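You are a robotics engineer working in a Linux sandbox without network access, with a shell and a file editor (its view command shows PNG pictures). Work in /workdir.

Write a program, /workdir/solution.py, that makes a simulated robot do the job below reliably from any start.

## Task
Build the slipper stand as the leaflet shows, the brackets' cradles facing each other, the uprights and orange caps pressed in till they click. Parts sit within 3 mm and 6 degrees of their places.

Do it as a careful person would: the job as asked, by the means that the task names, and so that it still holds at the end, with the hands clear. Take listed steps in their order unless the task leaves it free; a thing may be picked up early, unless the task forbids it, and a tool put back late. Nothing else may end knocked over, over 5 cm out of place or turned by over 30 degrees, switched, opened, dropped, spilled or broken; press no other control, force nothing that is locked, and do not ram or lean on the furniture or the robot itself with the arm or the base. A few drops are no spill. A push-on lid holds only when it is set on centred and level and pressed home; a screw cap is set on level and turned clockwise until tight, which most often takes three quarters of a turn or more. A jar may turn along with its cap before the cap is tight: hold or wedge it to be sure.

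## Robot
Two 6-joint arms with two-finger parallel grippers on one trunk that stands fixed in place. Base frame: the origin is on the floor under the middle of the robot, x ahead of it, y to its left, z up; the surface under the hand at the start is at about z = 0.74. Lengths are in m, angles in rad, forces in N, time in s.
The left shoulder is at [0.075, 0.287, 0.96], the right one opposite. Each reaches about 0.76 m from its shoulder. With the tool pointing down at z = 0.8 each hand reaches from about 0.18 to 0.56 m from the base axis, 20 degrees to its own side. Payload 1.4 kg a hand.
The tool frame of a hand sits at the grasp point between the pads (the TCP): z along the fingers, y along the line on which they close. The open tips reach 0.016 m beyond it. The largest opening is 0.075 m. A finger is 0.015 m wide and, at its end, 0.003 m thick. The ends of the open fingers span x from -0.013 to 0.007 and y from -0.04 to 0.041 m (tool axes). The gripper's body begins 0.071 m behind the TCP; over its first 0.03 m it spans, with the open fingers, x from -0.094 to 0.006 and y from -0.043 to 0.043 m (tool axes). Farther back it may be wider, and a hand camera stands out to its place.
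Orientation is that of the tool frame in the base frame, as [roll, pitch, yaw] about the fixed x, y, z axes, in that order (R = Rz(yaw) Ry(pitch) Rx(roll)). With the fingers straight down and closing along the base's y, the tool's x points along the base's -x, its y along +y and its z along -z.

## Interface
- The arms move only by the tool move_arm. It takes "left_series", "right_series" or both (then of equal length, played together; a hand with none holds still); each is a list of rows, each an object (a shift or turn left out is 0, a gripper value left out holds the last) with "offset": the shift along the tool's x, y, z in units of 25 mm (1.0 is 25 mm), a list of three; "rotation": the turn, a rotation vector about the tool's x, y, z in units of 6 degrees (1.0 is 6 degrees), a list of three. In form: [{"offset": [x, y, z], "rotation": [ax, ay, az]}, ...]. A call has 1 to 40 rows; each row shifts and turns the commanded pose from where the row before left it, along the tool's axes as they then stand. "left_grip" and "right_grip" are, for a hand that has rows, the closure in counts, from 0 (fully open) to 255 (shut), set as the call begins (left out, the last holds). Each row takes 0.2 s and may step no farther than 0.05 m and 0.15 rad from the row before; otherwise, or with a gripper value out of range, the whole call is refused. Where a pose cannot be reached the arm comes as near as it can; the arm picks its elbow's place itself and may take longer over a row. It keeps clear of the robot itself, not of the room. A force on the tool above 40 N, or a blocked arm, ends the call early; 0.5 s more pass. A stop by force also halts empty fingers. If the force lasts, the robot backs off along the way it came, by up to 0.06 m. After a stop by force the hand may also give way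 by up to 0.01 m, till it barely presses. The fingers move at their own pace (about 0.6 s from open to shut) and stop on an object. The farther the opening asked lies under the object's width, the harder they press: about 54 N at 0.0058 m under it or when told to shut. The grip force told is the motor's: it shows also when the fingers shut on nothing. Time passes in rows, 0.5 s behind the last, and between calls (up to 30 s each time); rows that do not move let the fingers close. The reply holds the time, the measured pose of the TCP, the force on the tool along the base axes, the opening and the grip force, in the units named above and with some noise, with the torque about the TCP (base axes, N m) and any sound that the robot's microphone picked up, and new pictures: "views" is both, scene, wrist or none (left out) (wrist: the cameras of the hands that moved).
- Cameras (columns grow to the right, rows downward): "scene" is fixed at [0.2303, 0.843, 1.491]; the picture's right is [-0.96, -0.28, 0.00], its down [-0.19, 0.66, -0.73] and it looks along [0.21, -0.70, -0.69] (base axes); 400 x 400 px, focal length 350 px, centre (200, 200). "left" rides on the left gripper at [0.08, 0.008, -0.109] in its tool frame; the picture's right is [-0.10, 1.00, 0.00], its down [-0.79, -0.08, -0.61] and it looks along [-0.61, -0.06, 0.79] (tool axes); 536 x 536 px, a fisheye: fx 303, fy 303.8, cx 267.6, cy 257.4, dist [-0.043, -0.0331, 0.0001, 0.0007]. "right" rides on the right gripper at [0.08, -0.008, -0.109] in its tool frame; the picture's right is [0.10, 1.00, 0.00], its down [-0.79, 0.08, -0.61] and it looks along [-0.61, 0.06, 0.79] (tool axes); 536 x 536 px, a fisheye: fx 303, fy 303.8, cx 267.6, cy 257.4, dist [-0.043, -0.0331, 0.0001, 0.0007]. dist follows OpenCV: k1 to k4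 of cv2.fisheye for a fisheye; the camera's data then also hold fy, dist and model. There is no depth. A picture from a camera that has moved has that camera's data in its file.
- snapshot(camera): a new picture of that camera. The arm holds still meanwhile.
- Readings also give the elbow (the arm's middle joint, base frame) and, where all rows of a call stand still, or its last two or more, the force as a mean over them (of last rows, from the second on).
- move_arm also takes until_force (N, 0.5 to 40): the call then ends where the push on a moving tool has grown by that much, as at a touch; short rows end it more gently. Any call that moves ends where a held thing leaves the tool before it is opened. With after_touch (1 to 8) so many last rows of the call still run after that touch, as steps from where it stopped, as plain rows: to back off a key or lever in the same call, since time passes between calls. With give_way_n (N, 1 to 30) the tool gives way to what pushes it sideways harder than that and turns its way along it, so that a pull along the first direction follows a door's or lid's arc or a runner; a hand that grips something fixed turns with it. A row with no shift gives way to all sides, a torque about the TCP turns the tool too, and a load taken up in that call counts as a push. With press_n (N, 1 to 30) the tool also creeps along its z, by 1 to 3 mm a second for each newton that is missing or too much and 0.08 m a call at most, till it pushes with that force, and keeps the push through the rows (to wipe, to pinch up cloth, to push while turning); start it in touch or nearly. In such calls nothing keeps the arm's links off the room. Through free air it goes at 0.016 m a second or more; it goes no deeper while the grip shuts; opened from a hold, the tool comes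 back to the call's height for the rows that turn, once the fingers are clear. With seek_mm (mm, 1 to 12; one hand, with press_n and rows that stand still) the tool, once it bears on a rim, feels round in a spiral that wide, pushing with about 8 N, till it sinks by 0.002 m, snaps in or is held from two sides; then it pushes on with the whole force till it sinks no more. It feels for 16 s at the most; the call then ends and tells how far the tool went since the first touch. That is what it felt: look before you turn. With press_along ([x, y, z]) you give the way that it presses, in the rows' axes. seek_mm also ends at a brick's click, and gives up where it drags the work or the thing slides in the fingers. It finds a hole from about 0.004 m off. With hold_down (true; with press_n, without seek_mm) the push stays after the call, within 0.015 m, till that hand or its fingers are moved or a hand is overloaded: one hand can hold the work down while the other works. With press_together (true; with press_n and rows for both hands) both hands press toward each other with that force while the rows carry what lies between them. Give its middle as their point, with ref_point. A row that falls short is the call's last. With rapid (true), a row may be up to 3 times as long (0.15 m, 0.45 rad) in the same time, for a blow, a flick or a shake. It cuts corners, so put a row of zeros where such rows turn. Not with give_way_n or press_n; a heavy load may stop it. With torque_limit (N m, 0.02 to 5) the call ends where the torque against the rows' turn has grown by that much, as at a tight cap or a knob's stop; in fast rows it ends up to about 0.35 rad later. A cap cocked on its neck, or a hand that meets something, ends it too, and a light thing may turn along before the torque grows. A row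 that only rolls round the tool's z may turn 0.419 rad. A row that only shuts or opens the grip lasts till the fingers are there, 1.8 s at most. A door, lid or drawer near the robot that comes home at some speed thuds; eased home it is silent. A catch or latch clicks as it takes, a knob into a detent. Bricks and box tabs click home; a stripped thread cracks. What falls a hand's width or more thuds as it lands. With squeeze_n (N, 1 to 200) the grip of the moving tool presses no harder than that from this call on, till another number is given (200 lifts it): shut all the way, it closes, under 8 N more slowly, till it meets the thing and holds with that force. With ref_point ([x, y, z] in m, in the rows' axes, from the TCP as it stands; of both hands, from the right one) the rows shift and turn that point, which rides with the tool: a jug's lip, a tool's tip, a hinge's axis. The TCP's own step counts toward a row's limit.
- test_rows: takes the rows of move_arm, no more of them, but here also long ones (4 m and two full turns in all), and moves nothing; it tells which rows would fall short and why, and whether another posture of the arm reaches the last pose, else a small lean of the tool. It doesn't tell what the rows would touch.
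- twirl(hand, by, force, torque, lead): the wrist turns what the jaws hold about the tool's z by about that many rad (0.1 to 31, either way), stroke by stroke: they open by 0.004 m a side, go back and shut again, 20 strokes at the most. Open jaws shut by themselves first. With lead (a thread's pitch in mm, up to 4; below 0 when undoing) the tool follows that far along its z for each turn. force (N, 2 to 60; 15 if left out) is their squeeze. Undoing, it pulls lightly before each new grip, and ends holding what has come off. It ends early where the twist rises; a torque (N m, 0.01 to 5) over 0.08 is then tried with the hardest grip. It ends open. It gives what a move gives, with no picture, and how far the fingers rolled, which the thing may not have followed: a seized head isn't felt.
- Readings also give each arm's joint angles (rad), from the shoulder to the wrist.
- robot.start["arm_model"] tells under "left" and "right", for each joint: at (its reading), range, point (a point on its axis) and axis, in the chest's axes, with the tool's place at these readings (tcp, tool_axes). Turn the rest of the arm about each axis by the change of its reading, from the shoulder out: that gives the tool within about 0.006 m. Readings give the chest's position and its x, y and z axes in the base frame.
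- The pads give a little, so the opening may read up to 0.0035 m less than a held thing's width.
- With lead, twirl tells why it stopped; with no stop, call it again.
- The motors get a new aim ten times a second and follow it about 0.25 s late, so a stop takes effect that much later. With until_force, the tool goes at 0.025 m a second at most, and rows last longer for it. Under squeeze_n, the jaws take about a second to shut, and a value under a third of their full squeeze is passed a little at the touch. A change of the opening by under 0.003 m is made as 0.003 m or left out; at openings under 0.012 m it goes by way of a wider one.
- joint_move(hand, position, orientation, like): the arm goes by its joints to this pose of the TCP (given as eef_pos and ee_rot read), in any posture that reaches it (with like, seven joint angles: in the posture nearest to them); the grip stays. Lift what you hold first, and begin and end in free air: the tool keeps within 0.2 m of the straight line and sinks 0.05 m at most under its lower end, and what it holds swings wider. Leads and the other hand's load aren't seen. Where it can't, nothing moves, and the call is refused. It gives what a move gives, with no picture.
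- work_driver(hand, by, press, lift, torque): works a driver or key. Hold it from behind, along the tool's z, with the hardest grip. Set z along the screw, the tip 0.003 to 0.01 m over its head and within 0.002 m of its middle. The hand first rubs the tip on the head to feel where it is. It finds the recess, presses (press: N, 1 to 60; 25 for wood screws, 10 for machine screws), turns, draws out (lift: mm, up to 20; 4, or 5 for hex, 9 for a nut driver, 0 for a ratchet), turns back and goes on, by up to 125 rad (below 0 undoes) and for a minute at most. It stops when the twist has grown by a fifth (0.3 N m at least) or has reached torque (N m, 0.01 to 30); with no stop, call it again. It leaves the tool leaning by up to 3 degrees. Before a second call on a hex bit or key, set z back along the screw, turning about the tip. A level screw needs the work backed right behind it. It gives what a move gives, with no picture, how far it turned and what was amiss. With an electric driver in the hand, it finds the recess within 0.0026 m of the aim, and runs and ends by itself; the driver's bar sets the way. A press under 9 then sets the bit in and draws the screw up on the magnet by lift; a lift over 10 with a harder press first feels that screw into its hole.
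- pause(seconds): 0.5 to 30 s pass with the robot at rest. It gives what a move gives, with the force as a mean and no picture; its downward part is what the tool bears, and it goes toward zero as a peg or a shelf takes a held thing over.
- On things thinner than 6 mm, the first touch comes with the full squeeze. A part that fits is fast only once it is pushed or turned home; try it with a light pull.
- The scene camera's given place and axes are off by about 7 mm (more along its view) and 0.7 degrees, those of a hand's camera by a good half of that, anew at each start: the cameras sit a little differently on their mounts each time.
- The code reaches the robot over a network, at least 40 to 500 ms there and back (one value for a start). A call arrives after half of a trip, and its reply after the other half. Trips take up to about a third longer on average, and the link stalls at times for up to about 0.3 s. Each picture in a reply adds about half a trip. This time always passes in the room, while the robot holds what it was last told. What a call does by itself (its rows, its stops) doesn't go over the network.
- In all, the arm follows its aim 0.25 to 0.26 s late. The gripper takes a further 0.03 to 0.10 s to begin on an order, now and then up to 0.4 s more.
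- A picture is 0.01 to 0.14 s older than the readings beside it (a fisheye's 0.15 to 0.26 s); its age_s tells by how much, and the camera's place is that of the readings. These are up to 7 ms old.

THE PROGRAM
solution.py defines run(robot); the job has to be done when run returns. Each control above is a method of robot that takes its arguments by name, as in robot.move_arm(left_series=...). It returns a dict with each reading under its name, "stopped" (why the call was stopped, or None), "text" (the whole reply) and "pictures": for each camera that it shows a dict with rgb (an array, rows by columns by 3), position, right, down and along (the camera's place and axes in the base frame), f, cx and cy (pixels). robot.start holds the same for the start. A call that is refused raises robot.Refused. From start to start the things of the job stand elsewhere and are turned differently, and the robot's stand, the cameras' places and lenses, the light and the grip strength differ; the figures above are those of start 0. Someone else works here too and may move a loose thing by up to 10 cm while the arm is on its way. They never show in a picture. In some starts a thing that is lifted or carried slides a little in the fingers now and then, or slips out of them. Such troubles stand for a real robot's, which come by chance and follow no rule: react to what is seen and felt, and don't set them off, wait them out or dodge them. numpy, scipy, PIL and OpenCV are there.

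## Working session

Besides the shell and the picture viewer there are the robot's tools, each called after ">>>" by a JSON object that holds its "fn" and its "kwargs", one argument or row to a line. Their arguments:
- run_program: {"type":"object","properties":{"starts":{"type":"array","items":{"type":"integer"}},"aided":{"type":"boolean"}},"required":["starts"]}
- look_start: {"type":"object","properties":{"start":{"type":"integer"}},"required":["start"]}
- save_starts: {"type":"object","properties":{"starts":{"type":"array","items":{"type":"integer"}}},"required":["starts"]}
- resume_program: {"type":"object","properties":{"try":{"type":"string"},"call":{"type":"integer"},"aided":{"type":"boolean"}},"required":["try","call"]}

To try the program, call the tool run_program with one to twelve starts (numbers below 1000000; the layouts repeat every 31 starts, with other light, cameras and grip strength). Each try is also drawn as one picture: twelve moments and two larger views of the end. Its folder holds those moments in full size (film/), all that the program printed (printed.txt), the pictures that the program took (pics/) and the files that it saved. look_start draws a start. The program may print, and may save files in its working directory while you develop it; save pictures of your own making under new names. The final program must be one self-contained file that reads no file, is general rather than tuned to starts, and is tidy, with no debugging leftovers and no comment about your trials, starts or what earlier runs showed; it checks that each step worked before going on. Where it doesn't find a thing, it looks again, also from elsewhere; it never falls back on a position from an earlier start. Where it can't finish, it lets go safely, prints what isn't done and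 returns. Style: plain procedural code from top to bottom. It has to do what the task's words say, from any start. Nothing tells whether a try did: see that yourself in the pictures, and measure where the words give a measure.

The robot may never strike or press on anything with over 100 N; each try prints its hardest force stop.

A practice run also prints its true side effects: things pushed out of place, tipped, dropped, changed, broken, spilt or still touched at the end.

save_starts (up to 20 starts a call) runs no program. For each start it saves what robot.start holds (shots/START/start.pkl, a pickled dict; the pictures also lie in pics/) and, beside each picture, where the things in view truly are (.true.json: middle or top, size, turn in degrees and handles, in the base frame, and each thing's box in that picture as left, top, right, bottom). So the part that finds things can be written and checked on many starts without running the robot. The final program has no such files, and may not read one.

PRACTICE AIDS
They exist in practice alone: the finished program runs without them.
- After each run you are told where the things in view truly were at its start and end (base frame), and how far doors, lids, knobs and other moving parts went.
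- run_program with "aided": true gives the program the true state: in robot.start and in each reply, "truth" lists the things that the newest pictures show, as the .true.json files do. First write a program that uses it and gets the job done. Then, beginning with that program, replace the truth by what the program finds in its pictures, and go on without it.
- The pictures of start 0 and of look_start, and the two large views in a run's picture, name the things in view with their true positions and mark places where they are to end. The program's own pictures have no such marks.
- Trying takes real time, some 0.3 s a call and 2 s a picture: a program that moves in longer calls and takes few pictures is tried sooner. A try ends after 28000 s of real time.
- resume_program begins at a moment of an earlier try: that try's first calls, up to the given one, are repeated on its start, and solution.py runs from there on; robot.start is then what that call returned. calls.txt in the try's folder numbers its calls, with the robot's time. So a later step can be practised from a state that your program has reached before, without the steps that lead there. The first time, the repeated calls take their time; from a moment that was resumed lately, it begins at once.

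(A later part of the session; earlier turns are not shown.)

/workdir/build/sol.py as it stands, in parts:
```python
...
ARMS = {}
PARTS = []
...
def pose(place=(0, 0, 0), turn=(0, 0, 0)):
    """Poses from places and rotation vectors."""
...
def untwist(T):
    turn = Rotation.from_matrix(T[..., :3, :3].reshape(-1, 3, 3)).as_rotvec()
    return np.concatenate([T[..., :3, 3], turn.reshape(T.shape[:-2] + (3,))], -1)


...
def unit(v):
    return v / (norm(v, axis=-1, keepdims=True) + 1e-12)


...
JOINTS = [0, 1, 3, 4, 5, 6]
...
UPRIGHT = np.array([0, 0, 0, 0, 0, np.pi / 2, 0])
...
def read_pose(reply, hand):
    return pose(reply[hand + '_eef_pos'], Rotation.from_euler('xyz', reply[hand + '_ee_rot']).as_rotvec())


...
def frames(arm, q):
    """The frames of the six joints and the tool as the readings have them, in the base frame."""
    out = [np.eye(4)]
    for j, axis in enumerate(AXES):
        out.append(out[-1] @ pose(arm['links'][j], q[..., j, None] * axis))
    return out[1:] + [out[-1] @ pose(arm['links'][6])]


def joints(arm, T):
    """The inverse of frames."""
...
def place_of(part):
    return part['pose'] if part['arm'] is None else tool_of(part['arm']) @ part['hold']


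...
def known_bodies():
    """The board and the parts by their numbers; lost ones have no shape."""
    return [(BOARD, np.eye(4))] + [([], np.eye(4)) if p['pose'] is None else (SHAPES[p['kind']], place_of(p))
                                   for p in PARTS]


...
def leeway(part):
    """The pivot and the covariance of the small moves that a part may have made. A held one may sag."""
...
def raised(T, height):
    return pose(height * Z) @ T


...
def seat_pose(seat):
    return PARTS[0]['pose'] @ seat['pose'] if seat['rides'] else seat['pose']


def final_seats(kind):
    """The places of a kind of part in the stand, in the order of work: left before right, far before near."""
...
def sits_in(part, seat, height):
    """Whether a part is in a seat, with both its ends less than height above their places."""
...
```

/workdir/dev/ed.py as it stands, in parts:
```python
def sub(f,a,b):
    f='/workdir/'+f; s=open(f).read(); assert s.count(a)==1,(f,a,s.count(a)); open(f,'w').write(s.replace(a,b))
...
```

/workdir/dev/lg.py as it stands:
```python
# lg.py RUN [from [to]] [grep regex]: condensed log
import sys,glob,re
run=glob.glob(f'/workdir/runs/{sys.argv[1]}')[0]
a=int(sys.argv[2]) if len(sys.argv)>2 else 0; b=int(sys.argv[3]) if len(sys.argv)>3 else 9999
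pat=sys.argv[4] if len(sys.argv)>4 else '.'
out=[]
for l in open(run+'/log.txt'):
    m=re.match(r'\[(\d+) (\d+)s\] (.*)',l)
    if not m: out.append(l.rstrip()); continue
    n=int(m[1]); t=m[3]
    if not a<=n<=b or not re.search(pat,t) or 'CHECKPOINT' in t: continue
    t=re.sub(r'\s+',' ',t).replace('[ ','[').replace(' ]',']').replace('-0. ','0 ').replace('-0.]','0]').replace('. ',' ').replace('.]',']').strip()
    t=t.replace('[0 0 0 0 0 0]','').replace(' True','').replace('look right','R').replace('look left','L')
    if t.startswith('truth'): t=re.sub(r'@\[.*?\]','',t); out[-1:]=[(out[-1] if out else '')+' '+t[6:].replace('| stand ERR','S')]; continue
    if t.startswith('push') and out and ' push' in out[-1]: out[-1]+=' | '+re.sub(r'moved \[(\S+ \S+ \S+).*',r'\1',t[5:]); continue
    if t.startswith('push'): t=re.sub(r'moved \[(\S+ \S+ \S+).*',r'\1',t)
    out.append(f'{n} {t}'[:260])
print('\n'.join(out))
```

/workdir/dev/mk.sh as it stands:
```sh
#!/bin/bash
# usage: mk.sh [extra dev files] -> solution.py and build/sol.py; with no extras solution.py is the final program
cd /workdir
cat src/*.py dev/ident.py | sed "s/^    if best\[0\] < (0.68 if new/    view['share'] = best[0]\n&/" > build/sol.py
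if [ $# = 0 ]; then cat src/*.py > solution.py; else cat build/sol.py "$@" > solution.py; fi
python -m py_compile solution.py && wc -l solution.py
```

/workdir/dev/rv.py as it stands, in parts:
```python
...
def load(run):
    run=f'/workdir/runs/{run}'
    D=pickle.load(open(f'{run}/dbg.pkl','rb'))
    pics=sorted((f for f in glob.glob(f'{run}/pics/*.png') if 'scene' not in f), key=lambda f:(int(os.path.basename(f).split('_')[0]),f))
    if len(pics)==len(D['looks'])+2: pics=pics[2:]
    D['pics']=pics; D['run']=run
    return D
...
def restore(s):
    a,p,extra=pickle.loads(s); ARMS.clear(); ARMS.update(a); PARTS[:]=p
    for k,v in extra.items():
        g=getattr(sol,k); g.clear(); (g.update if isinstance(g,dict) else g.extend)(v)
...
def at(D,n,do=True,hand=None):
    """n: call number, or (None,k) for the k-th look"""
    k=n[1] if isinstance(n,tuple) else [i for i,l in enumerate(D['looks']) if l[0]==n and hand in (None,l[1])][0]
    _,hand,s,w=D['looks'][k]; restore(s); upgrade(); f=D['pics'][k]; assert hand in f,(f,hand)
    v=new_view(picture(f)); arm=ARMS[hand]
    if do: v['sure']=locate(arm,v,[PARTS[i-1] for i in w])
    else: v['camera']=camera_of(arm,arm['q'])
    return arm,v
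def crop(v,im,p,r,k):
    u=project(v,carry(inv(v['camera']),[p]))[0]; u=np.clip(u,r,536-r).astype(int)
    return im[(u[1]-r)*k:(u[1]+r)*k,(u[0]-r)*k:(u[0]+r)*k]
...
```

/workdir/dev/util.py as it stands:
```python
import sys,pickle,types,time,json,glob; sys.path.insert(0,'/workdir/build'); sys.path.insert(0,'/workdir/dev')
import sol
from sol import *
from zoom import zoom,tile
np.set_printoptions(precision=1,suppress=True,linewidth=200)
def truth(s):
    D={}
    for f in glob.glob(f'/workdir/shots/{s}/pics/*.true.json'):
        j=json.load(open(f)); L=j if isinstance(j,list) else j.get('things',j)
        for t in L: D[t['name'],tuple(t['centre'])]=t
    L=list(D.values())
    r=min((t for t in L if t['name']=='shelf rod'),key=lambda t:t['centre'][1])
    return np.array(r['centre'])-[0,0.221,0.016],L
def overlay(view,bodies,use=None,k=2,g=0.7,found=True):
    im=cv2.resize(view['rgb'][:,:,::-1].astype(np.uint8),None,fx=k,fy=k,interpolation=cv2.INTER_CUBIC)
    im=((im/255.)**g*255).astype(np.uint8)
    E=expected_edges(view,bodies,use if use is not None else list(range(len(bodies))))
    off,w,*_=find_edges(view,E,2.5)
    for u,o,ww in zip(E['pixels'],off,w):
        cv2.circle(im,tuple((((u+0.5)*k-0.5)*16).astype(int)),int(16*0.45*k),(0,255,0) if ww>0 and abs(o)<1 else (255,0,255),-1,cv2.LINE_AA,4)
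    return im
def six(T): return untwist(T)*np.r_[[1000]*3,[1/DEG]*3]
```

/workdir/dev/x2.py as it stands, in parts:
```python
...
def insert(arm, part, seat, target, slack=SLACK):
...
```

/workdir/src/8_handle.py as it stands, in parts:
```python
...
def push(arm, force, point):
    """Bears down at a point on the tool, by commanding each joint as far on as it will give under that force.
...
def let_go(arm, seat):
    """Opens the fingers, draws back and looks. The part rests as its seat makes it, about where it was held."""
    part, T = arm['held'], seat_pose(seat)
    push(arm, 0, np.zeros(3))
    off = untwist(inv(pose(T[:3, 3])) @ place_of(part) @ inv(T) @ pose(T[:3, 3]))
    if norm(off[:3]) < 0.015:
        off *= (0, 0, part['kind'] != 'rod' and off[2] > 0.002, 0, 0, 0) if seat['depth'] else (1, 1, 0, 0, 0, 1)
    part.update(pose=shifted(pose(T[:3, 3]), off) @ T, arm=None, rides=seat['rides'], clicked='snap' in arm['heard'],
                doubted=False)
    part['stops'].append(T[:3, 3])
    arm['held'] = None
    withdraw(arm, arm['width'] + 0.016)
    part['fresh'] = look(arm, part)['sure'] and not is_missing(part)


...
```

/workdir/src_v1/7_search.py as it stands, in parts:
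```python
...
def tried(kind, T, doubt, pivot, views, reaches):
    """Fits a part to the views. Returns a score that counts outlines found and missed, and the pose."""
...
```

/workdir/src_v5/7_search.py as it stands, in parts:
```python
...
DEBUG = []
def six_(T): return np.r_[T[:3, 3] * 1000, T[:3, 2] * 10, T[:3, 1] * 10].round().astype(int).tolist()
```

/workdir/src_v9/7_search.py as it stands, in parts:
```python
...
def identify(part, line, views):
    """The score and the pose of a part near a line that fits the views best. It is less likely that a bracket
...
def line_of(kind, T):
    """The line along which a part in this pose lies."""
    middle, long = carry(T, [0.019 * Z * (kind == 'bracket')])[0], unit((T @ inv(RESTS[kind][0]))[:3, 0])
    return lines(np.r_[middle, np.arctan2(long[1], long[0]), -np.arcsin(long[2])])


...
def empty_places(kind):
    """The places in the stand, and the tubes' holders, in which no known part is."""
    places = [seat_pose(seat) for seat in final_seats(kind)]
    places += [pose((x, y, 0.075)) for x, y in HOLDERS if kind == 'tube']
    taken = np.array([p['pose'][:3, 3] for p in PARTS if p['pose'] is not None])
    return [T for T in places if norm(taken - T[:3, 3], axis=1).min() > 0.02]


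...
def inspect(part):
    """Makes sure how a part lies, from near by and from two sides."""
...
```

```bash
cd /workdir && cat src/7_search.py; cat dev/see.py dev/insp.py
```

```text
# ---------------------------------------------------------------- searching

LEAST_SCORE = {'cap': 6, 'bracket': 25, 'rod': 20, 'tube': 12}


def stuff_in(view, kind):
    """A picture of the stuff that a view should show. Bare metal is too like the table's edges and shadows, so for
    that the table is left unknown but for its open right end."""
    camera, pixels = view['camera'], grid(np.arange(1.5, 536, 4), np.arange(1.5, 536, 4))[:, ::-1]
    ways = rays(view, pixels) @ camera[:3, :3].T
    depth, stuff, _ = cast(known_bodies() + view['hand'], camera[:3, 3], ways)
    x, y, z = (camera[:3, 3] + depth[:, None] * ways).T
    unclear = (kind in ('tube', 'rod')) & (z < -0.001) & ((y > -0.448) | (x < -0.19))
    stuff = stuff * in_picture(view, pixels) * ~unclear
    return stuff.reshape(134, 134).astype(np.uint8).repeat(4, 0).repeat(4, 1)


def evidence(view, kind):
    """A picture of how much each pixel looks like a part of this kind that is not accounted for, weighted by,
    and with, a second that is 0 where the view can't tell."""
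    stuff = stuff_in(view, kind)
    light, warm, red = tones(view['rgb'])
    around, smooth = tones(cv2.medianBlur(view['rgb'].astype(np.uint8), 51) * 1.0), cv2.blur(light, (3, 3))
    if kind == 'cap':
        alike, value = (ORANGE,), (red - around[2]) / 0.1 - 0.3
    elif kind == 'bracket':
        closed = cv2.morphologyEx(smooth, cv2.MORPH_CLOSE, np.ones((101, 101)))
        alike, value = BLACK + (HOLE, METAL), (closed - light - 0.3) / 0.3
    else:
        pale = np.median(np.r_[warm[stuff == WOOD], 0.1]) - warm
        streaks = cv2.morphologyEx(smooth, cv2.MORPH_GRADIENT, np.ones((7, 7)))
        alike = METAL, DARK, HOLE, PLASTIC, LIT, ORANGE
        value = np.select([np.isin(stuff, (WOOD, PEG)), stuff == CLOTH], [pale / 0.05 - 0.6, (light - around[0]) / 0.6],
                          streaks / 0.15 - 0.3)
    hidden = cv2.dilate(np.isin(stuff, alike + (UNKNOWN, HAND)).astype(np.uint8), np.ones((9, 9), np.uint8)) > 0
    return (np.dstack([np.clip(value, 0, 1), np.ones_like(value)]) * ~hidden[..., None]).astype(np.float32)


def lines(tries):
    """Poses whose x axes are lines, from rows of place, heading and slope."""
    return pose(tries[..., :3], tries[..., 3:4] * Z) @ spin(Y, tries[..., 4])


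def support(kind, views, images, tries):
    """How well the views bear out a part along each of the lines: it is seen all along, and not past its ends.
    It should lie low and level, but not in the ground."""
    half, total = HALF_LENGTHS[kind], 0
    points = carry(lines(tries), np.outer(np.r_[np.linspace(-half, half, 13) * 0.85, -half - 0.012, half + 0.012], X))
    for view, image in zip(views, images):
        total = total + sample(image, project(view, carry(inv(view['camera']), points)))
    seen = (total[..., 0] + 0.05) / (total[..., 1] + 0.3)
    ground = TABLE_TOP * (np.abs(points[:, :-2, :2]) > (0.17, 0.44)).any(-1)
    sunk = np.maximum(ground + 0.005 - points[:, :-2, 2], 0).max(1)
    return (seen[:, :-2].mean(1) - 0.12 * seen[:, -2:].sum(1) - 0.5 * tries[:, 4] ** 2 - 10 * (tries[:, 2] - 0.015) ** 2
            - 20 * sunk)


def candidates(kind, views):
    """The lines along which a part of this kind most likely lies."""
    images, seeds = [evidence(view, kind) for view in views], []
    for view, image in zip(views, images):
        likely = np.argwhere(cv2.blur(image[..., 0], (5, 5)) > 0.5)[:, ::-1]
        if len(likely):
            eye, ways = view['camera'][:3, 3], rays(view, RANDOM.choice(likely, 2000)) @ view['camera'][:3, :3].T
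            seeds += [eye + ways * (RANDOM.uniform(-0.005, 0.045, (2000, 1)) - eye[2]) / np.minimum(ways[:, 2:], -0.1)]
    if not seeds:
        return []
    tries = np.vstack(seeds)
    tries = np.c_[tries, RANDOM.uniform(0, np.pi, len(tries)), np.zeros(len(tries))]
    tries[:, :3] += lines(tries)[:, :3, 0] * RANDOM.uniform(-0.7, 0.7, (len(tries), 1)) * HALF_LENGTHS[kind]
    images = [cv2.GaussianBlur(image, (0, 0), 5) for image in images]
    scores, found = support(kind, views, images, tries), []
    while len(found) < 4 and scores.max() > 0.25:
        best = tries[scores.argmax()]
        scatter = np.diag([0.008, 0.008, 0.008, 0.06, 0.08 * (kind != 'cap')]) ** 2
        for _ in range(10):
            near = RANDOM.multivariate_normal(best, scatter, 150)
            elite = near[np.argsort(support(kind, views, images, near))[-25:]]
            best, scatter = elite.mean(0), 0.4 * scatter + np.cov(elite.T)
        found.append(lines(best))
        for T in (found[-1], lines(tries[scores.argmax()])):
            scores[(np.abs(carry(inv(T), tries[:, :3])) < (HALF_LENGTHS[kind] + 0.01, 0.02, 1)).all(1)] = 0
    return found


def ways_to_lie(kind, line):
    """The poses that a part may have along a line, each with the covariance of its error."""
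    if kind != 'cap':
        middle = pose((0, 0, -0.019 * (kind == 'bracket')))
        rests = RESTS[kind][:1 if kind == 'tube' else 4]
        return [(line @ spin(Z, yaw) @ pose(turn=untwist(rest)[3:]) @ middle, spread((8, 5, 4), (5, 2, 2)))
                for rest in rests for yaw in (0, np.pi)[:1 if kind == 'rod' else 2]]
    depth, stuff, _ = cast(known_bodies(), line[:3, 3] + 0.01 * Z, -Z[None])
    ground = pose(line[:3, 3] + (0.01 - depth[0]) * Z)
    if stuff[0] == HOLE:
        return [(ground @ pose(0.0085 * Z), spread((3, 3, 2), 0.5))]
    return [(ground @ spin(Z, yaw) @ rest, spread((3, 3, 0.5), (0.5, 0.5, 15 * rest[0, 2] + 0.01)))
            for rest in RESTS[kind] for yaw in np.arange(8 if rest[0, 2] > 0.1 else 1) * np.pi / 4]


def let_down(kind, T):
    """The pose of a tube or a rod that is moved down or up till it rests on what is below it."""
    line, along, slopes = line_of(kind, T), np.linspace(-1, 1, 61) * HALF_LENGTHS[kind], np.linspace(-0.5, 0.5, 501)
    eye = line[:3, 3] + 5 * Z
    ways = unit(carry(line, np.outer(along, X)) - eye)
    bodies = [body for body in known_bodies() if body[0] is not SHAPES['cap']]
    floor = np.maximum(eye[2] + cast(bodies, eye, ways)[0] * ways[:, 2], TABLE_TOP)
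    heights = (floor + np.outer(slopes, along)).max(1) + 0.0062
    rest = lines(np.r_[line[:2, 3], heights.min(), np.arctan2(line[1, 0], line[0, 0]), slopes[heights.argmin()]])
    return rest @ inv(line) @ T


def resting_fit(part, T, views):
    """The score and the pose of a tube or a rod that rests near this pose and fits the views best."""
    kind, best, doubt = part['kind'], (-np.inf, T), spread((6, 4, 0.5), (5, 0.3, 2))
    jolts = RANDOM.multivariate_normal(np.zeros(6), doubt, 16)
    slides = np.outer(grid(0.5 ** np.arange(1, 5), (-1, 1)).prod(1), np.eye(6)[0]) * HALF_LENGTHS[kind]
    for six in [np.zeros(6), *jolts[:5], *slides, *jolts[5:], *slides, np.zeros(6)]:
        T = let_down(kind, shifted(line_of(kind, best[1]), six) @ best[1])
        best = max(best, tried(part, T, line_of(kind, T), doubt, views, (7, 5, 3))[:2], key=first)
    return best


def identify(part, line, views):
    """The score and the pose of a part near a line that fits the views best. It is less likely that a bracket
    is upside down, or that a tube or a rod lies on something unknown."""
    def scored(T, doubt, reaches):
        score, T, _ = tried(part, T, pivot, doubt, views, reaches)
        return score * (0.6 if lying or kind == 'bracket' and T[2, 2] < -0.7 else 1), T

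    views = [v for v in views if in_picture(v, project(v, carry(inv(v['camera']), line[None, :3, 3]))[0], -40)]
    kind = part['kind']
    lying = kind in ('tube', 'rod') and abs(line[2, 0]) < 0.5
    pivot, results, resting = pose(line[:3, 3]) if kind == 'cap' else line, [(0, line, spread(1, 1))], []
    for T, doubt in ways_to_lie(kind, line) if views else ():
        best = scored(T, doubt, (8, 4, 3) if kind == 'cap' else (16, 11, 7, 4))
        for six in RANDOM.multivariate_normal(np.zeros(6), 0.5 * doubt, 0 if kind == 'cap' else 5):
            best = max(best, scored(shifted(pivot, six) @ best[1], doubt, (5, 3)), key=first)
        results.append((*best, doubt))
        resting += [resting_fit(part, T, views)] if lying else []
    if resting and kind == 'tube':
        resting.append(resting_fit(part, max(resting, key=first)[1] @ spin(X, np.pi), views))
    results = [scored(T, doubt, (4, 3, 2.5)) if score > 0 else (0, T)
               for score, T, doubt in sorted(results, key=first)[-4:]]
    return max(results + resting, key=first)


def line_of(kind, T):
    """The line along which a part in this pose lies."""
    middle, long = carry(T, [0.019 * Z * (kind == 'bracket')])[0], unit((T @ inv(RESTS[kind][0]))[:3, 0])
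    return lines(np.r_[middle, np.arctan2(long[1], long[0]), -np.arcsin(long[2])])


def view_of(point, distance, variety=0, side=0 * X):
    """A picture of a point, as a list of one or none, by the hand that is better placed for it."""
    for farther, more in ((0, 0), (0, 2), (0.09, 2)):
        ways = [(*viewpoint(arm, point, distance + farther, variety + more, side), arm)
                for arm in ARMS.values() if arm['held'] is None]
        cost, T, arm = min(ways, key=lambda way: way[0] + 0.5 * way[2]['parked'])
        if np.isfinite(cost) and travel(arm, T, 0.03):
            view = look(arm)
            if view['sure']:
                return [view]
    return []


def lose(part):
    part.update(last=place_of(part)[:3, 3] * (1, 1, 0), ghost=part['pose'] if part['arm'] is None else None, pose=None,
                arm=None, done=False, rides=False, firm=False, searches=0, losses=part['losses'] + 1)


def empty_places(kind):
    """The places in the stand, and the tubes' holders, in which no known part is."""
    places = [seat_pose(seat) for seat in final_seats(kind)]
    places += [pose((x, y, 0.075)) for x, y in HOLDERS if kind == 'tube']
    taken = np.array([p['pose'][:3, 3] for p in PARTS if p['pose'] is not None])
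    return [T for T in places if norm(taken - T[:3, 3], axis=1).min() > 0.02]


def pick_out(views):
    """Finds what it can of the lost parts in the views."""
    for kind in LEAST_SCORE:
        lost = [p for p in PARTS if p['kind'] == kind and p['pose'] is None]
        for part in lost:
            results = []
            for line in candidates(kind, views) + [line_of(kind, T) for T in empty_places(kind)]:
                results.append(identify(part, line, views))
                if results[-1][0] > 3 * LEAST_SCORE[kind]:
                    break
            score, T = max(results, key=first, default=(0, None))
            if score < LEAST_SCORE[kind] * (np.clip(part['losses'] / 2, 1, 2) if part['searches'] < 2 else 1):
                break
            part.update(pose=T, ghost=None, fresh=False)


def search(part):
    """Looks for a lost part: round where it last was, then all over the board and the table."""
    last, views = np.clip(part['last'], (-0.1, -0.4, 0), (0.1, 0.38, 0)), []
    part['searches'] += 1
    points = grid((-0.08, 0.09), np.linspace(-0.42, 0.38, 6), [0])
    for point in [last + 0.05 * Y, last - 0.05 * Y, *points[np.argsort(norm(points - last, axis=1))]]:
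        views += view_of(point, 0.28, 1)
        if len(views) > 1:
            pick_out(sorted(views, key=lambda view: norm(view['camera'][:2, 3] - point[:2]))[:3])
        if part['pose'] is not None:
            return True
    part['ghost'] = None
    return False


def inspect(part):
    """Makes sure how a part lies, from near by and from two sides."""
    kind = part['kind']
    line = line_of(kind, part['pose'])
    middle, across = line[:3, 3], line[:3, 1] * RANDOM.choice((-1, 1))
    reach = 0.5 * HALF_LENGTHS[kind] * line[:3, 0] + 0.02 * RANDOM.normal(size=3) * (1, 1, 0)
    if abs(line[2, 0]) > 0.7:
        middle, reach, across = middle - 0.07 * X, 0.06 * Y, 0 * X
    views = [view for side in (-1, 1)
             for view in view_of(middle + side * reach, 0.17 if kind == 'cap' else 0.22, 1.5, side * across)]
    if not views:
        return
    score, T, _ = tried(part, part['pose'], *leeway(part), views, (7, 5, 3, 2.5))
    part['pose'], line = None, line_of(kind, part['pose'])
    score, found = max((score * (1.5 if part['rides'] else 1), T), identify(part, line, views), key=first)
    part.update(pose=found if score > LEAST_SCORE[kind] else T, fresh=True, firm=False)
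    if score <= LEAST_SCORE[kind]:
        lose(part)
        pick_out(views)
# see.py RUN n n n ... [-k scale] : overlay of looks -> v/a.png
import sys; sys.path.insert(0,'/workdir/dev')
from rv import *
if os.path.exists('/workdir/v/a.png'): os.remove('/workdir/v/a.png')
D=load(sys.argv[1]); ims=[]
args=sys.argv[2:]; zoomed='z' in args; raw='raw' in args
for n in [int(a) for a in args if a.isdigit()]:
    arm,v=at(D,n); print(n,arm['hand'],'%.2f'%v['share'],[(p['kind'],p['number'],p['seen']) for p in PARTS if p['arm'] is arm])
    B=known_bodies(); k=3 if zoomed else 1
    im=plain(v,k) if raw else overlay(v,B+hand_bodies(arm),list(range(len(B))),k)
    if zoomed:
        p=arm['held']; c=carry(place_of(p),[TIPS[p['kind']]])[0] if p else tool_of(arm)[:3,3]
        im=crop(v,im,c,80,k)
    ims.append(im)
while len(ims)>3 and len(ims)%3: ims.append(0*ims[0])
cv2.imwrite('/workdir/v/a.png',np.vstack([np.hstack(ims[i:i+3]) for i in range(0,len(ims),3)]))
# insp.py RUN part n n [n..] : identify a part from these looks, from the pose it had at the first, and by pick_out
import sys; sys.path.insert(0,'/workdir/dev')
from rv import *
D=load(sys.argv[1]); num=int(sys.argv[2])
for g in sys.argv[3:]:
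    ns=[int(n) for n in g.split(',')]; views=[]; T=None
    for n in ns:
        arm,v=at(D,n); views.append(v); T=PARTS[num-1]['pose'] if T is None else T
    p=PARTS[num-1]; p['pose']=None; t=time.process_time()
    if T is not None:
        identify(p,line_of(p['kind'],T),views); print(g,'from',six_(T),str(DEBUG[-1][:3]).replace('np.float64',''),'%.0fs'%(time.process_time()-t))
    else:
        DEBUG.clear(); pick_out(views); print(g,'search',None if p['pose'] is None else six_(p['pose']),str([d[:2] for d in DEBUG if d[0][1]>0]).replace('np.float64',''),'%.0fs'%(time.process_time()-t))
```

```bash
cd /workdir/dev && python see.py 022_start1007 56 60 64 66 69 71
```

```text
56 right 0.89 [('tube', 2, (np.float64(39.0), np.float64(38.0)))]
60 right 0.80 []
64 left 0.92 []
66 left 0.96 []
69 left 0.97 []
71 left 0.93 []
```

View /workdir/v/a.png

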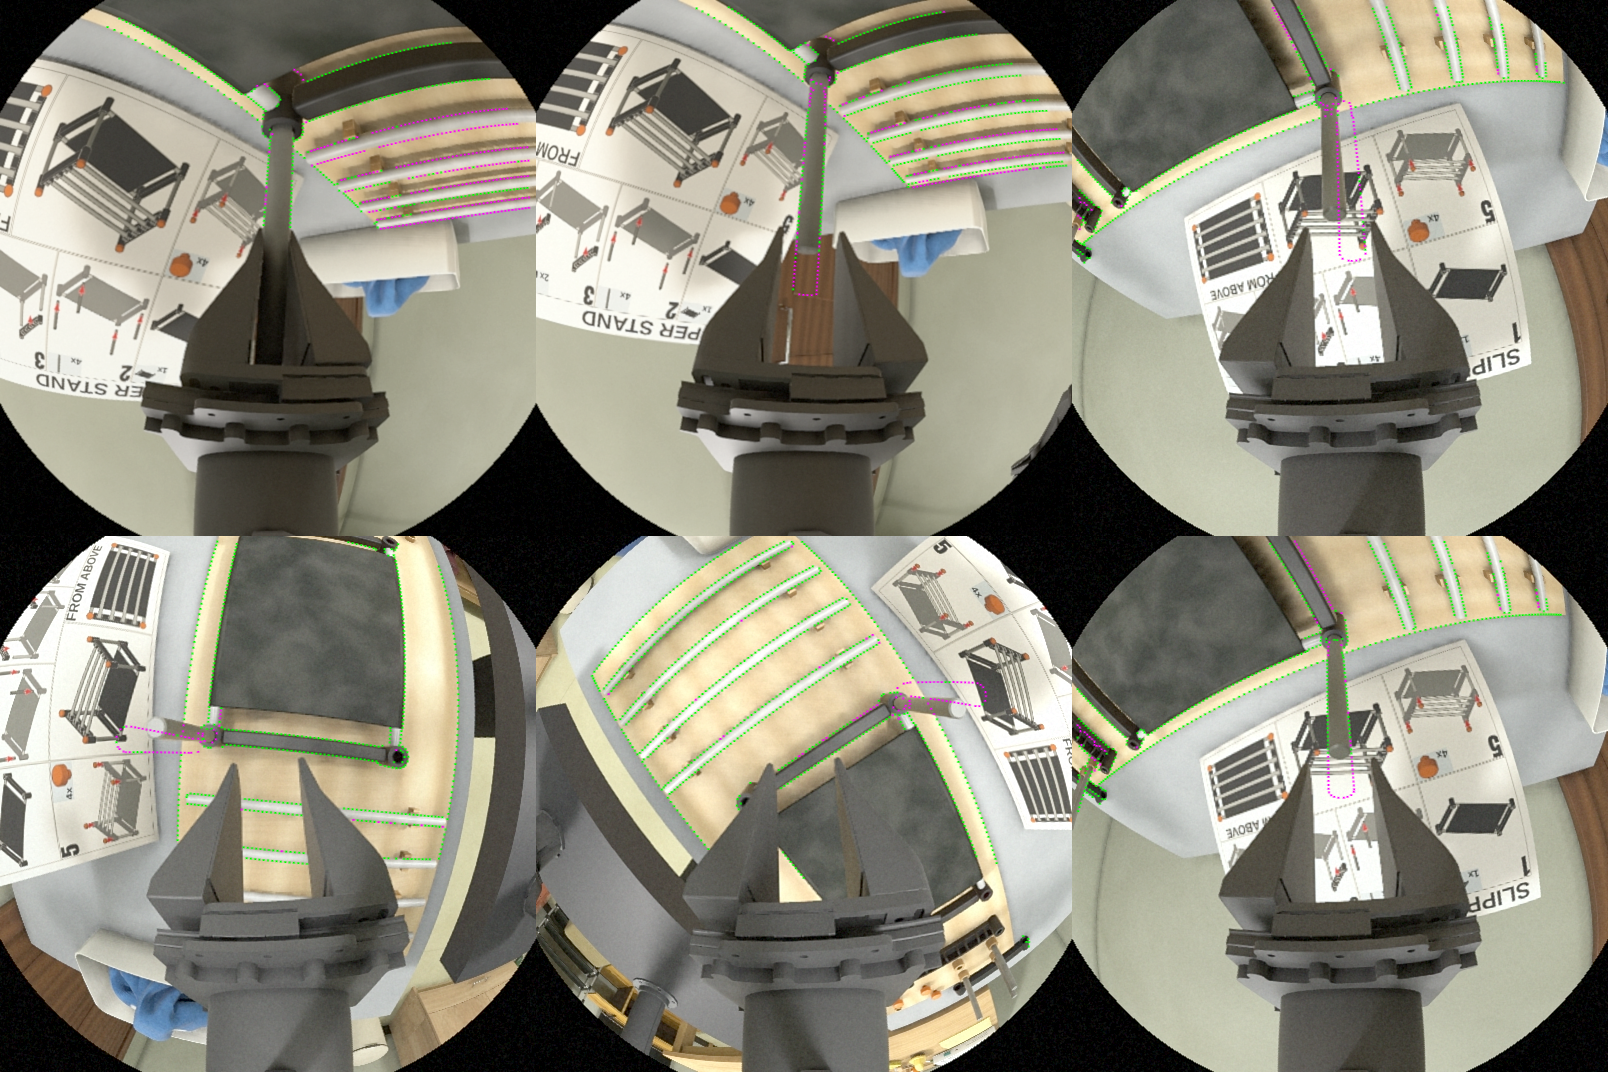

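```bash
cd /workdir/dev && cat > kin2.py <<'E'
from rv import *
allr=[]
for run in sys.argv[1:]:
    D=load(run); restore(D['looks'][0][2]); C=D['calls']
    for hand in('left','right'):
        arm=ARMS[hand]; R=[]
        for i,(n,name,rep,aims) in enumerate(C[:-1]):
            if name!='move_arm' or rep['stopped'] or np.allclose(aims[hand][0],C[i+1][3][hand][0]): continue
            told=(np.array(rep[hand+'_joint angles'])-UPRIGHT)[JOINTS]*arm['signs']
            T=read_pose(rep,hand); F=frames(arm,told); qp=joints(arm,T)
            wrist=F[3][:3,3]-F[1][:3,3]
            e=T[:3,3]-F[6][:3,3]
            aim=C[i+1][3][hand][0]
            ea=frames(arm,aim); ra=norm(ea[3][:3,3]-ea[1][:3,3])
            R.append([told[2],e@unit(wrist)*1000,(qp-told)[2]*1000,(aim-told)[2]*1000,(aim-told)[1]*1000,(aim-told)[3]*1000,(ra-norm(wrist))*1000,np.abs(aim-told).max()])
        R=np.array(R); R=R[R[:,7]<0.13]; allr.append(R)
        print(run,hand,'links',(arm['links'][[2,3]][:,[0,2]]*1000).round(1).ravel(),'radial err %.2f sd %.2f'%(R[:,1].mean(),R[:,1].std()))
R=np.vstack(allr)
for lo,hi in((0,.4),(.4,.5),(.5,.6),(.6,.7),(.7,.8),(.8,1),(1,1.4),(1.4,2),(2,3)):
    s=R[(R[:,0]>lo)&(R[:,0]<=hi)]
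    if len(s): print(lo,hi,len(s),'median',np.median(s[:,1:7],0).round(1),'sd',s[:,1:7].std(0).round(1))
E
python kin2.py 022_start1007 022_start1010 022_start1009 022_start1012 022_start1002 022_start1003
```

```text
022_start1007 left links [ -0.  264.  -60.  245.1] radial err 0.00 sd 0.30
022_start1007 right links [ -0. 264. -60. 245.] radial err -0.01 sd 0.29
022_start1010 left links [  0. 264. -60. 245.] radial err 0.00 sd 0.29
022_start1010 right links [  0.  264.  -59.9 245. ] radial err -0.16 sd 0.29
022_start1009 left links [  0. 264. -60. 245.] radial err -0.07 sd 0.26
022_start1009 right links [ -0.  264.  -60.1 245. ] radial err -0.07 sd 0.30
022_start1012 left links [  0.  264.  -60.  245.1] radial err 0.14 sd 0.28
022_start1012 right links [  0.  264.  -60.  245.1] radial err 0.07 sd 0.32
022_start1002 left links [ -0.  264.  -59.9 245. ] radial err 0.01 sd 0.31
022_start1002 right links [  0. 264. -60. 245.] radial err 0.06 sd 0.30
022_start1003 left links [  0. 264. -60. 245.] radial err -0.01 sd 0.30
022_start1003 right links [  0.1 264.  -60.  245. ] radial err 0.06 sd 0.29
0 0.4 28 median [-0.   4.9  8.8 -3.  -2.7 -0. ] sd [ 0.3 24.4 40.6 42.4 39.1  0.7]
0.4 0.5 13 median [-0.1  1.4 28.8 38.9  2.1 -0.8] sd [ 0.3  8.6 22.2 29.9 37.9  0.7]
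0.5 0.6 38 median [ 0.   0.7 23.5 17.8 -2.1 -1. ] sd [ 0.3  5.  29.6 38.8 43.9  1.3]
0.6 0.7 134 median [ 0.  -0.3  3.2 29.5 -6.1 -0.2] sd [ 0.3  3.8 21.6 30.4 38.6  1.2]
0.7 0.8 90 median [-0.1  0.7 -4.  31.8  3.4  0.3] sd [ 0.3  3.3 22.4 30.9 33.8  1.5]
0.8 1 282 median [  0.    0.1   2.1  21.9 -17.   -0.2] sd [ 0.3  2.6 22.1 31.4 30.3  1.9]
1 1.4 1025 median [  0.    0.    5.3  24.2 -16.6  -0.6] sd [ 0.3  1.8 20.6 30.  29.8  2.4]
1.4 2 879 median [ -0.    0.1   8.9  18.8 -17.9  -1.5] sd [ 0.3  1.3 18.  27.4 24.4  3. ]
2 3 340 median [ -0.    0.1  11.2  16.6 -21.5  -2.4] sd [ 0.3  1.1 17.8 24.1 25.3  3.9]
```

```bash
cd /workdir/dev && python lg.py 022_start1010 505 594 | cut -c1-210
```

```text
505 L 0.94 jump [0.4 -0.6 2.8] stand [0 0.1 0] | rod6 90/90 
505 PUT
507 laid [-0.4 -0.3 -1 0.5 0.2 0.3] F [-4.3 3 -1.9]
508 push 0 0.1 0 0
511 L 0.89 jump [0.4 0.1 -0.7] stand [-0.1 0 0] | rod6 125/125 [-0.1 0.1 0 0 0 -0.1]
511 MOVED rod6 fresh
513 travel left 11s miss [0 -0.6 -1.7] q [1 30 63 73 29 -111] w 0.0295
514 L 0.88 jump [0.1 0 -0.4] stand [0.1 0.1 0]
516 travel right 15s miss [0.6 -0.3 -0.7] q [29 14 79 44 9 15] w 0.0295
517 R 0.92 jump [-0.1 0.6 0.2] stand [0.1 0 0]
517 SURVEY rod rod6 98/98 rod7 49/49 rod8 97/97 rod9 99/106 rod6 132/134 rod7 65/65 rod8 75/76 rod9 76/77
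518 travel right 7s miss [0.9 -0.5 1] q [-19 28 93 50 -22 102] w 0.0295
519 R 0.76 jump [0.6 0 1.1] stand [0 -0.1 0]
521 travel right 12s miss [-0.6 -1 -1] q [5 40 69 68 7 -85] w 0.0295
522 R 0.81 jump [0.6 0.4 0.7] stand [0 -0.1 0]
522 PICK_OUT 2 cpu 0 cap15 [-125, -226, 20, 0, 0, 10, 0, 10, 0];
522 SEARCH
522 PLAN cap15 left cost 11.8 grasp [-3 6 5 72 124 -26] to [124 150 201 0 0 50] final cpu 0
524 travel right 10s miss [-0.3 -0.9 1] q [18 9 128 26 -19 -50] w 0.0295
525 R 0.70 jump [1 0.3 0.7] stand [0 0 0]
527 travel right 11s miss [1.7 -1.5 -0.1] q [3 42 83 52 -3 43] w 0.0295
528 R 0.80 jump [1.2 0.3 0.6] stand [-0.1 -0.1 0]
528 INSPECT cap15 [([-125, -225, 19, 0, 0, 10, 0, 10, 0], 23.5)]
528 PLAN cap15 left cost 11.8 grasp [-3 6 5 72 124 -26] to [124 150 201 0 0 50] final cpu 0
531 travel left 19s miss [-2.3 -2.3 -0.8] q [-57 51 72 13 3 3] w 0.0396
532 L 0.89 jump [0.1 1.3 -2] stand [-0.2 0.1 0] | cap15 25/25 [0 0.5 0 0 0 0]
534 L 0.88 jump [1.2 0.8 -0.3] stand [-0.1 0 0] | cap15 26/26 [-0.1 0.1 0 0 0 0]
536 settle [-0.9 -2.2 -2.7 0.1 -0.2 -0.3] -> [0.1 -0.8 -0.6 0.3 -0.5 0] n 1 None
539 settle [1.1 -2.6 -6.2 0.3 -0.5 0] -> [-0.7 0.9 0.4 0.9 0 0.5] n 3 None
541 L 0.89 jump [-0.6 0.4 -0.6] stand [0 0 0] | cap15 18/19 [0.3 -0.1 0.1 0 0 0]
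542 PICK w 0.0223
543 L 0.88 jump [0.2 0 -0.5] stand [0.1 0 0] | cap15 23/28 [-0.1 0.2 -0.1 0 0 0]
544 travel left 8s miss [-0.6 -1.6 4.6] q [-13 50 39 49 2 2] w 0.0223
545 L 0.82 jump [-0.9 -0.5 -2.3] stand [0.5 -0.1 -0.1] | cap15 24/32 [-0.1 0 -0.1 0 0 0]
547 L 0.82 jump [0.5 -0.2 -0.2] stand [0.1 0 0] | cap15 25/31 [0.1 0 0.1 0 0 0]
547 settle [0.8 -0.8 1.6 -0.2 -0.5 0] -> [0.8 -0.8 1.6 -0.2 -0.5 0] n 0 None
553 lower (-0.9 0.3 -13.8) (1.1 -0.2 -8.3) (1.8 -0.6 -7.9) (1.2 -0.6 -8.1) (0.9 -0.9 -7.4) (-0.8 -0.0 -7.6) end [-0.8 0 -7.6 -0.2 -0.5 0.4] F [-7.7 1.4 2.3]
554 push 5 0.4 -1.7 0 | 9 -0.2 1 -0.5
555 PRESS False
556 push 0 -0.1 1.3 0.4
557 L 0.82 jump [0.1 -0.5 0.1] stand [0.2 0 0] | cap15 19/24 [-0.3 0.1 -0.3 0 0 0]
557 feel [0 0.1 2.5]
559 L 0.83 jump [0.2 0.1 -0.4] stand [-0.1 -0.1 0.1] | cap15 21/33 [1.1 -0.1 1.3 0 0 0]
560 settle [-1.6 -0.2 -0.6 0.1 0.1 0.5] -> [-0.7 0.7 -0.1 0 -0.1 0.6] n 1 None
566 lower (-0.0 0.3 -16.4) (-0.3 0.2 -15.5) (-0.7 -0.6 -11.6) (-1.2 0.6 -9.2) (-1.9 0.4 -9.6) (-1.9 0.3 -9.5) end [-1.9 0.3 -9.5 -0.3 -1.1 1.2] F [-1.4 -0.1 2.8]
567 push 5 -0.1 -0.3 -0.4 | 9 0.7 0.5 -0.5
568 PRESS False
569 push 0 -1.4 0.1 0.3
570 L 0.79 jump [0.2 0.2 -0.5] stand [0.3 -0.2 -0.1] | cap15 24/24 [0.1 0.1 0.1 0 0 0]
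570 feel [0.1 0 2.4]
572 L 0.83 jump [0 0.1 0.1] stand [0 0 0] | cap15 22/32 [1.2 0 1.4 0 0 0]
573 settle [-3.5 0.7 -0.3 -0.4 -1.2 1] -> [-0.4 -0.9 2 -0.6 -2.1 0.9] n 1 None
581 lower (0.0 0.1 -17.7) (0.1 0.1 -12.8) (0.3 1.3 -11.8) (0.3 -0.2 -11.2) (-0.9 -0.6 -11.2) (-3.0 -0.2 -10.1) (-2.9 0.2 -10.0) (-2.7 0.5 -9.6) end [-2.7 0.5 -9.6 0 -2.7 0] F [1.2 -0.4 2.7]
582 push 5 1.6 0.7 -0.7 | 9 -0.7 -1 -2.6
583 PRESS False
584 push 0 -2.5 0.5 10.4
585 L 0.65 jump [-0.7 0.9 -7] stand [0.2 -0.1 -0.3] | cap15 12/24 [0 0.1 0 0 0 0]
585 feel [-1.2 0.5 1]
587 L 0.69 jump [-6 0.9 -9.8] stand [0.3 0.1 -0.1] | cap15 16/21 [0.3 0 0.4 0 0 0]
588 settle [5.9 -2.7 9.4 0.7 -2.5 0.1] -> [13.4 -5.2 19.7 0.1 -5.1 0.2] n 1 None
588 lower end [13.4 -5.2 1.9 0.1 -5.1 0.2] F [-1 -0.1 -3.1]
588 push 5! moved  F [-1 -0.1 -3.1] w 0.0221
588 PRESS False
588 push 13! moved  F [-1 -0.1 -3.1] w 0.0221
588 PRESS False
588 push 0! moved  F [-1 -0.1 -3.1] w 0.0221
589 L False 0.54 jump [0 0 0] stand [0 0 0] | cap15 16/21 [-0.3 0 -0.4 0 0 0]
591 L False 0.49 jump [0 0 0] stand [0 0 0] | cap15 16/21 
592 travel left 4s miss [10.4 -3.7 14.5] q [-13 61 16 64 2 3] w 0.0219
593 L False 0.52 jump [0 0 0] stand [0 0 0] | cap15 16/21 
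594 L 0.62 jump [3.8 -0.6 -1.3] stand [-3.6 1.1 1.2] | cap15 25/29 [0.3 -0.1 0.4 0 0 0]
594 settle [0.3 0 3.4 0.1 -1.4 1.8] -> [0.3 0 3.4 0.1 -1.4 1.8] n 0 None
```

```bash
cd /workdir && python - <<'E'
import sys; sys.path.insert(0,'dev')
from ed import sub
f='src/8_handle.py'
sub(f,"""    part, T = arm['held'], seat_pose(seat)
    push(arm, 0, np.zeros(3))
    off = untwist(inv(pose(T[:3, 3])) @ place_of(part) @ inv(T) @ pose(T[:3, 3]))
""","""    part, T = arm['held'], seat_pose(seat)
    off = untwist(inv(pose(T[:3, 3])) @ place_of(part) @ inv(T) @ pose(T[:3, 3]))
    if part['kind'] == 'rod' or not seat['final']:
        push(arm, 0, np.zeros(3))
""")
f='src/7_search.py'
sub(f,"""    part['pose'], line = None, line_of(kind, part['pose'])
    score, found = max((score * (1.5 if part['rides'] else 1), T), identify(part, line, views), key=first)
""","""    last, part['pose'] = part['pose'], None
    guesses = [last] + [place for place in empty_places(kind) if 0.004 < norm((place - last)[:3, 3]) < 0.04]
    score, found = max([(score * (1.5 if part['rides'] else 1), T)]
                       + [identify(part, line_of(kind, guess), views) for guess in guesses], key=first)
""")
E
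dev/mk.sh dev/dbg.py dev/log.py dev/y1.py; cd dev; cat > t1.py <<'E'
from rv import *
D=load('022_start1007'); views=[]; last=None
for n in (66,69):
    arm,v=at(D,n); views.append(v)
part=PARTS[1]; last=part['pose']; print(six_(last),part['rides']); kind='tube'
print(tried(part,last,*leeway(part),views,(7,5,3,2.5))[::2])
part['pose']=None
for g in [last]+[p for p in empty_places(kind) if 0.004<norm((p-last)[:3,3])<0.04]:
    s,T=identify(part,line_of(kind,g),views); print(six_(g),round(s,1),six_(T))
E
python t1.py
```

```text
2047 solution.py
[135, 161, 125, 0, 0, 10, -9, 4, 0] True
(np.float64(-16.150000000000002), (np.float64(53.0), np.float64(13.0)))
[135, 161, 125, 0, 0, 10, -9, 4, 0] 18.4 [127, 151, 133, 0, 0, -10, -7, 7, 0]
[126, 151, 101, 0, 0, 10, 0, 10, 0] 20.6 [127, 151, 109, 0, 0, -10, 9, -5, 0]
```

```bash
cd /workdir/dev; cat >> t1.py <<'E'
T0=[p for p in empty_places(kind) if 0.004<norm((p-last)[:3,3])<0.04][0]
for dz in (0,0.004,0.008,0.012,0.02,0.027):
    part['pose']=raised(T0,dz); s,T,c=tried(part,part['pose'],*leeway(part),views,(7,5,3,2.5)); print(dz,round(s,1),six_(T),c)
part['pose']=T0
ims=[]
for v in views:
    B=known_bodies(); im=overlay(v,B+v['hand'],[2],4); ims.append(crop(v,im,T0[:3,3],70,4))
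cv2.imwrite('/workdir/v/a.png',np.hstack(ims))
E
python t1.py
```

```text
[135, 161, 125, 0, 0, 10, -9, 4, 0] True
(np.float64(-16.150000000000002), (np.float64(53.0), np.float64(13.0)))
[135, 161, 125, 0, 0, 10, -9, 4, 0] 18.4 [127, 151, 133, 0, 0, -10, -7, 7, 0]
[126, 151, 101, 0, 0, 10, 0, 10, 0] 20.6 [127, 151, 109, 0, 0, -10, 9, -5, 0]
0 18.2 [127, 151, 101, 0, 0, 10, 0, 10, 0] (np.float64(47.0), np.float64(44.0))
0.004 17.4 [127, 151, 105, 0, 0, 10, 0, 10, 0] (np.float64(46.5), np.float64(43.0))
0.008 15.8 [127, 151, 109, 0, 0, 10, 0, 10, 0] (np.float64(49.5), np.float64(43.0))
0.012 17.2 [127, 151, 113, 0, 0, 10, 0, 10, 0] (np.float64(50.5), np.float64(45.0))
0.02 15.4 [127, 151, 122, 0, 0, 10, 0, 10, 0] (np.float64(52.0), np.float64(44.0))
0.027 14.3 [127, 151, 128, 0, 0, 10, 0, 10, 0] (np.float64(54.0), np.float64(44.0))
```

```bash
cd /workdir && python - <<'E'
import sys; sys.path.insert(0,'dev')
from ed import sub
f='src/7_search.py'
sub(f,"""    score, T, _ = tried(part, part['pose'], *leeway(part), views, (7, 5, 3, 2.5))
    last, part['pose'] = part['pose'], None
    guesses = [last] + [place for place in empty_places(kind) if 0.004 < norm((place - last)[:3, 3]) < 0.04]
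    score, found = max([(score * (1.5 if part['rides'] else 1), T)]
                       + [identify(part, line_of(kind, guess), views) for guess in guesses], key=first)
""","""    last, doubt, part['pose'] = part['pose'], leeway(part), None
    guesses = [last] + [T for T in empty_places(kind) if kind == 'tube' and np.abs(T - last)[:3, 2:].max() < 0.04]
    score, T = max((tried(part, guess, *doubt, views, (7, 5, 3, 2.5))[:2] for guess in guesses), key=first)
    score, found = max((score * (1.5 if part['rides'] else 1), T), identify(part, line, views), key=first)
""")
sub(f,"for rest in rests for yaw in (0, np.pi)[:1 if kind == 'rod' else 2]]","for rest in rests for yaw in (0, np.pi)[:1 if kind == 'rod' or line[2, 0] > 0.7 else 2]]")
E
sed -n '/^def inspect/,$p' src/7_search.py
dev/mk.sh dev/dbg.py dev/log.py dev/y1.py; cd dev; cat > t1.py <<'E'
from rv import *
D=load('022_start1007'); views=[]; last=None
for n in (66,69):
    arm,v=at(D,n); views.append(v)
part=PARTS[1]; it=iter(views); sol.view_of=lambda *a:[next(it)]
inspect(part); print(six_(part['pose']), DEBUG[-1][:3], sits_in(part,final_seats('tube')[0],0.012))
E
python t1.py
```

```text
def inspect(part):
    """Makes sure how a part lies, from near by and from two sides."""
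    kind = part['kind']
    line = line_of(kind, part['pose'])
    middle, across = line[:3, 3], line[:3, 1] * RANDOM.choice((-1, 1))
    reach = 0.5 * HALF_LENGTHS[kind] * line[:3, 0] + 0.02 * RANDOM.normal(size=3) * (1, 1, 0)
    if abs(line[2, 0]) > 0.7:
        middle, reach, across = middle - 0.07 * X, 0.06 * Y, 0 * X
    views = [view for side in (-1, 1)
             for view in view_of(middle + side * reach, 0.17 if kind == 'cap' else 0.22, 1.5, side * across)]
    if not views:
        return
    last, doubt, part['pose'] = part['pose'], leeway(part), None
    guesses = [last] + [T for T in empty_places(kind) if kind == 'tube' and np.abs(T - last)[:3, 2:].max() < 0.04]
    score, T = max((tried(part, guess, *doubt, views, (7, 5, 3, 2.5))[:2] for guess in guesses), key=first)
    score, found = max((score * (1.5 if part['rides'] else 1), T), identify(part, line, views), key=first)
    part.update(pose=found if score > LEAST_SCORE[kind] else T, fresh=True, firm=False)
    if score <= LEAST_SCORE[kind]:
        lose(part)
        pick_out(views)
2046 solution.py
[127, 151, 101, 0, 0, 10, 0, 10, 0] [([127, 151, 128, 0, 0, 10, 7, -8, 0], 16.1)] True
```

```bash
cd /workdir && python - <<'E'
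import sys; sys.path.insert(0,'dev')
from ed import sub
sub('src/7_search.py',"np.abs(T - last)[:3, 2:].max() < 0.04","norm((T - last)[:3, 3]) < 0.04")
E
dev/mk.sh dev/dbg.py dev/log.py dev/y1.py; awk 'length>120' src/*.py; cd dev; python t1.py; cd ..; (timeout 550 python dev/smoke.py 11 2>&1 | tail -4) & (timeout 550 python dev/smoke.py 4 2>&1 | tail -4); wait
```

```text
2046 solution.py
[127, 151, 101, 0, 0, 10, 0, 10, 0] [([127, 151, 128, 0, 0, 10, 7, -8, 0], 16.1)] True
The stand is built.
11 robot 874s cpu 21 done 14 plans 20
The stand is built.
4 robot 941s cpu 39 done 14 plans 22
```

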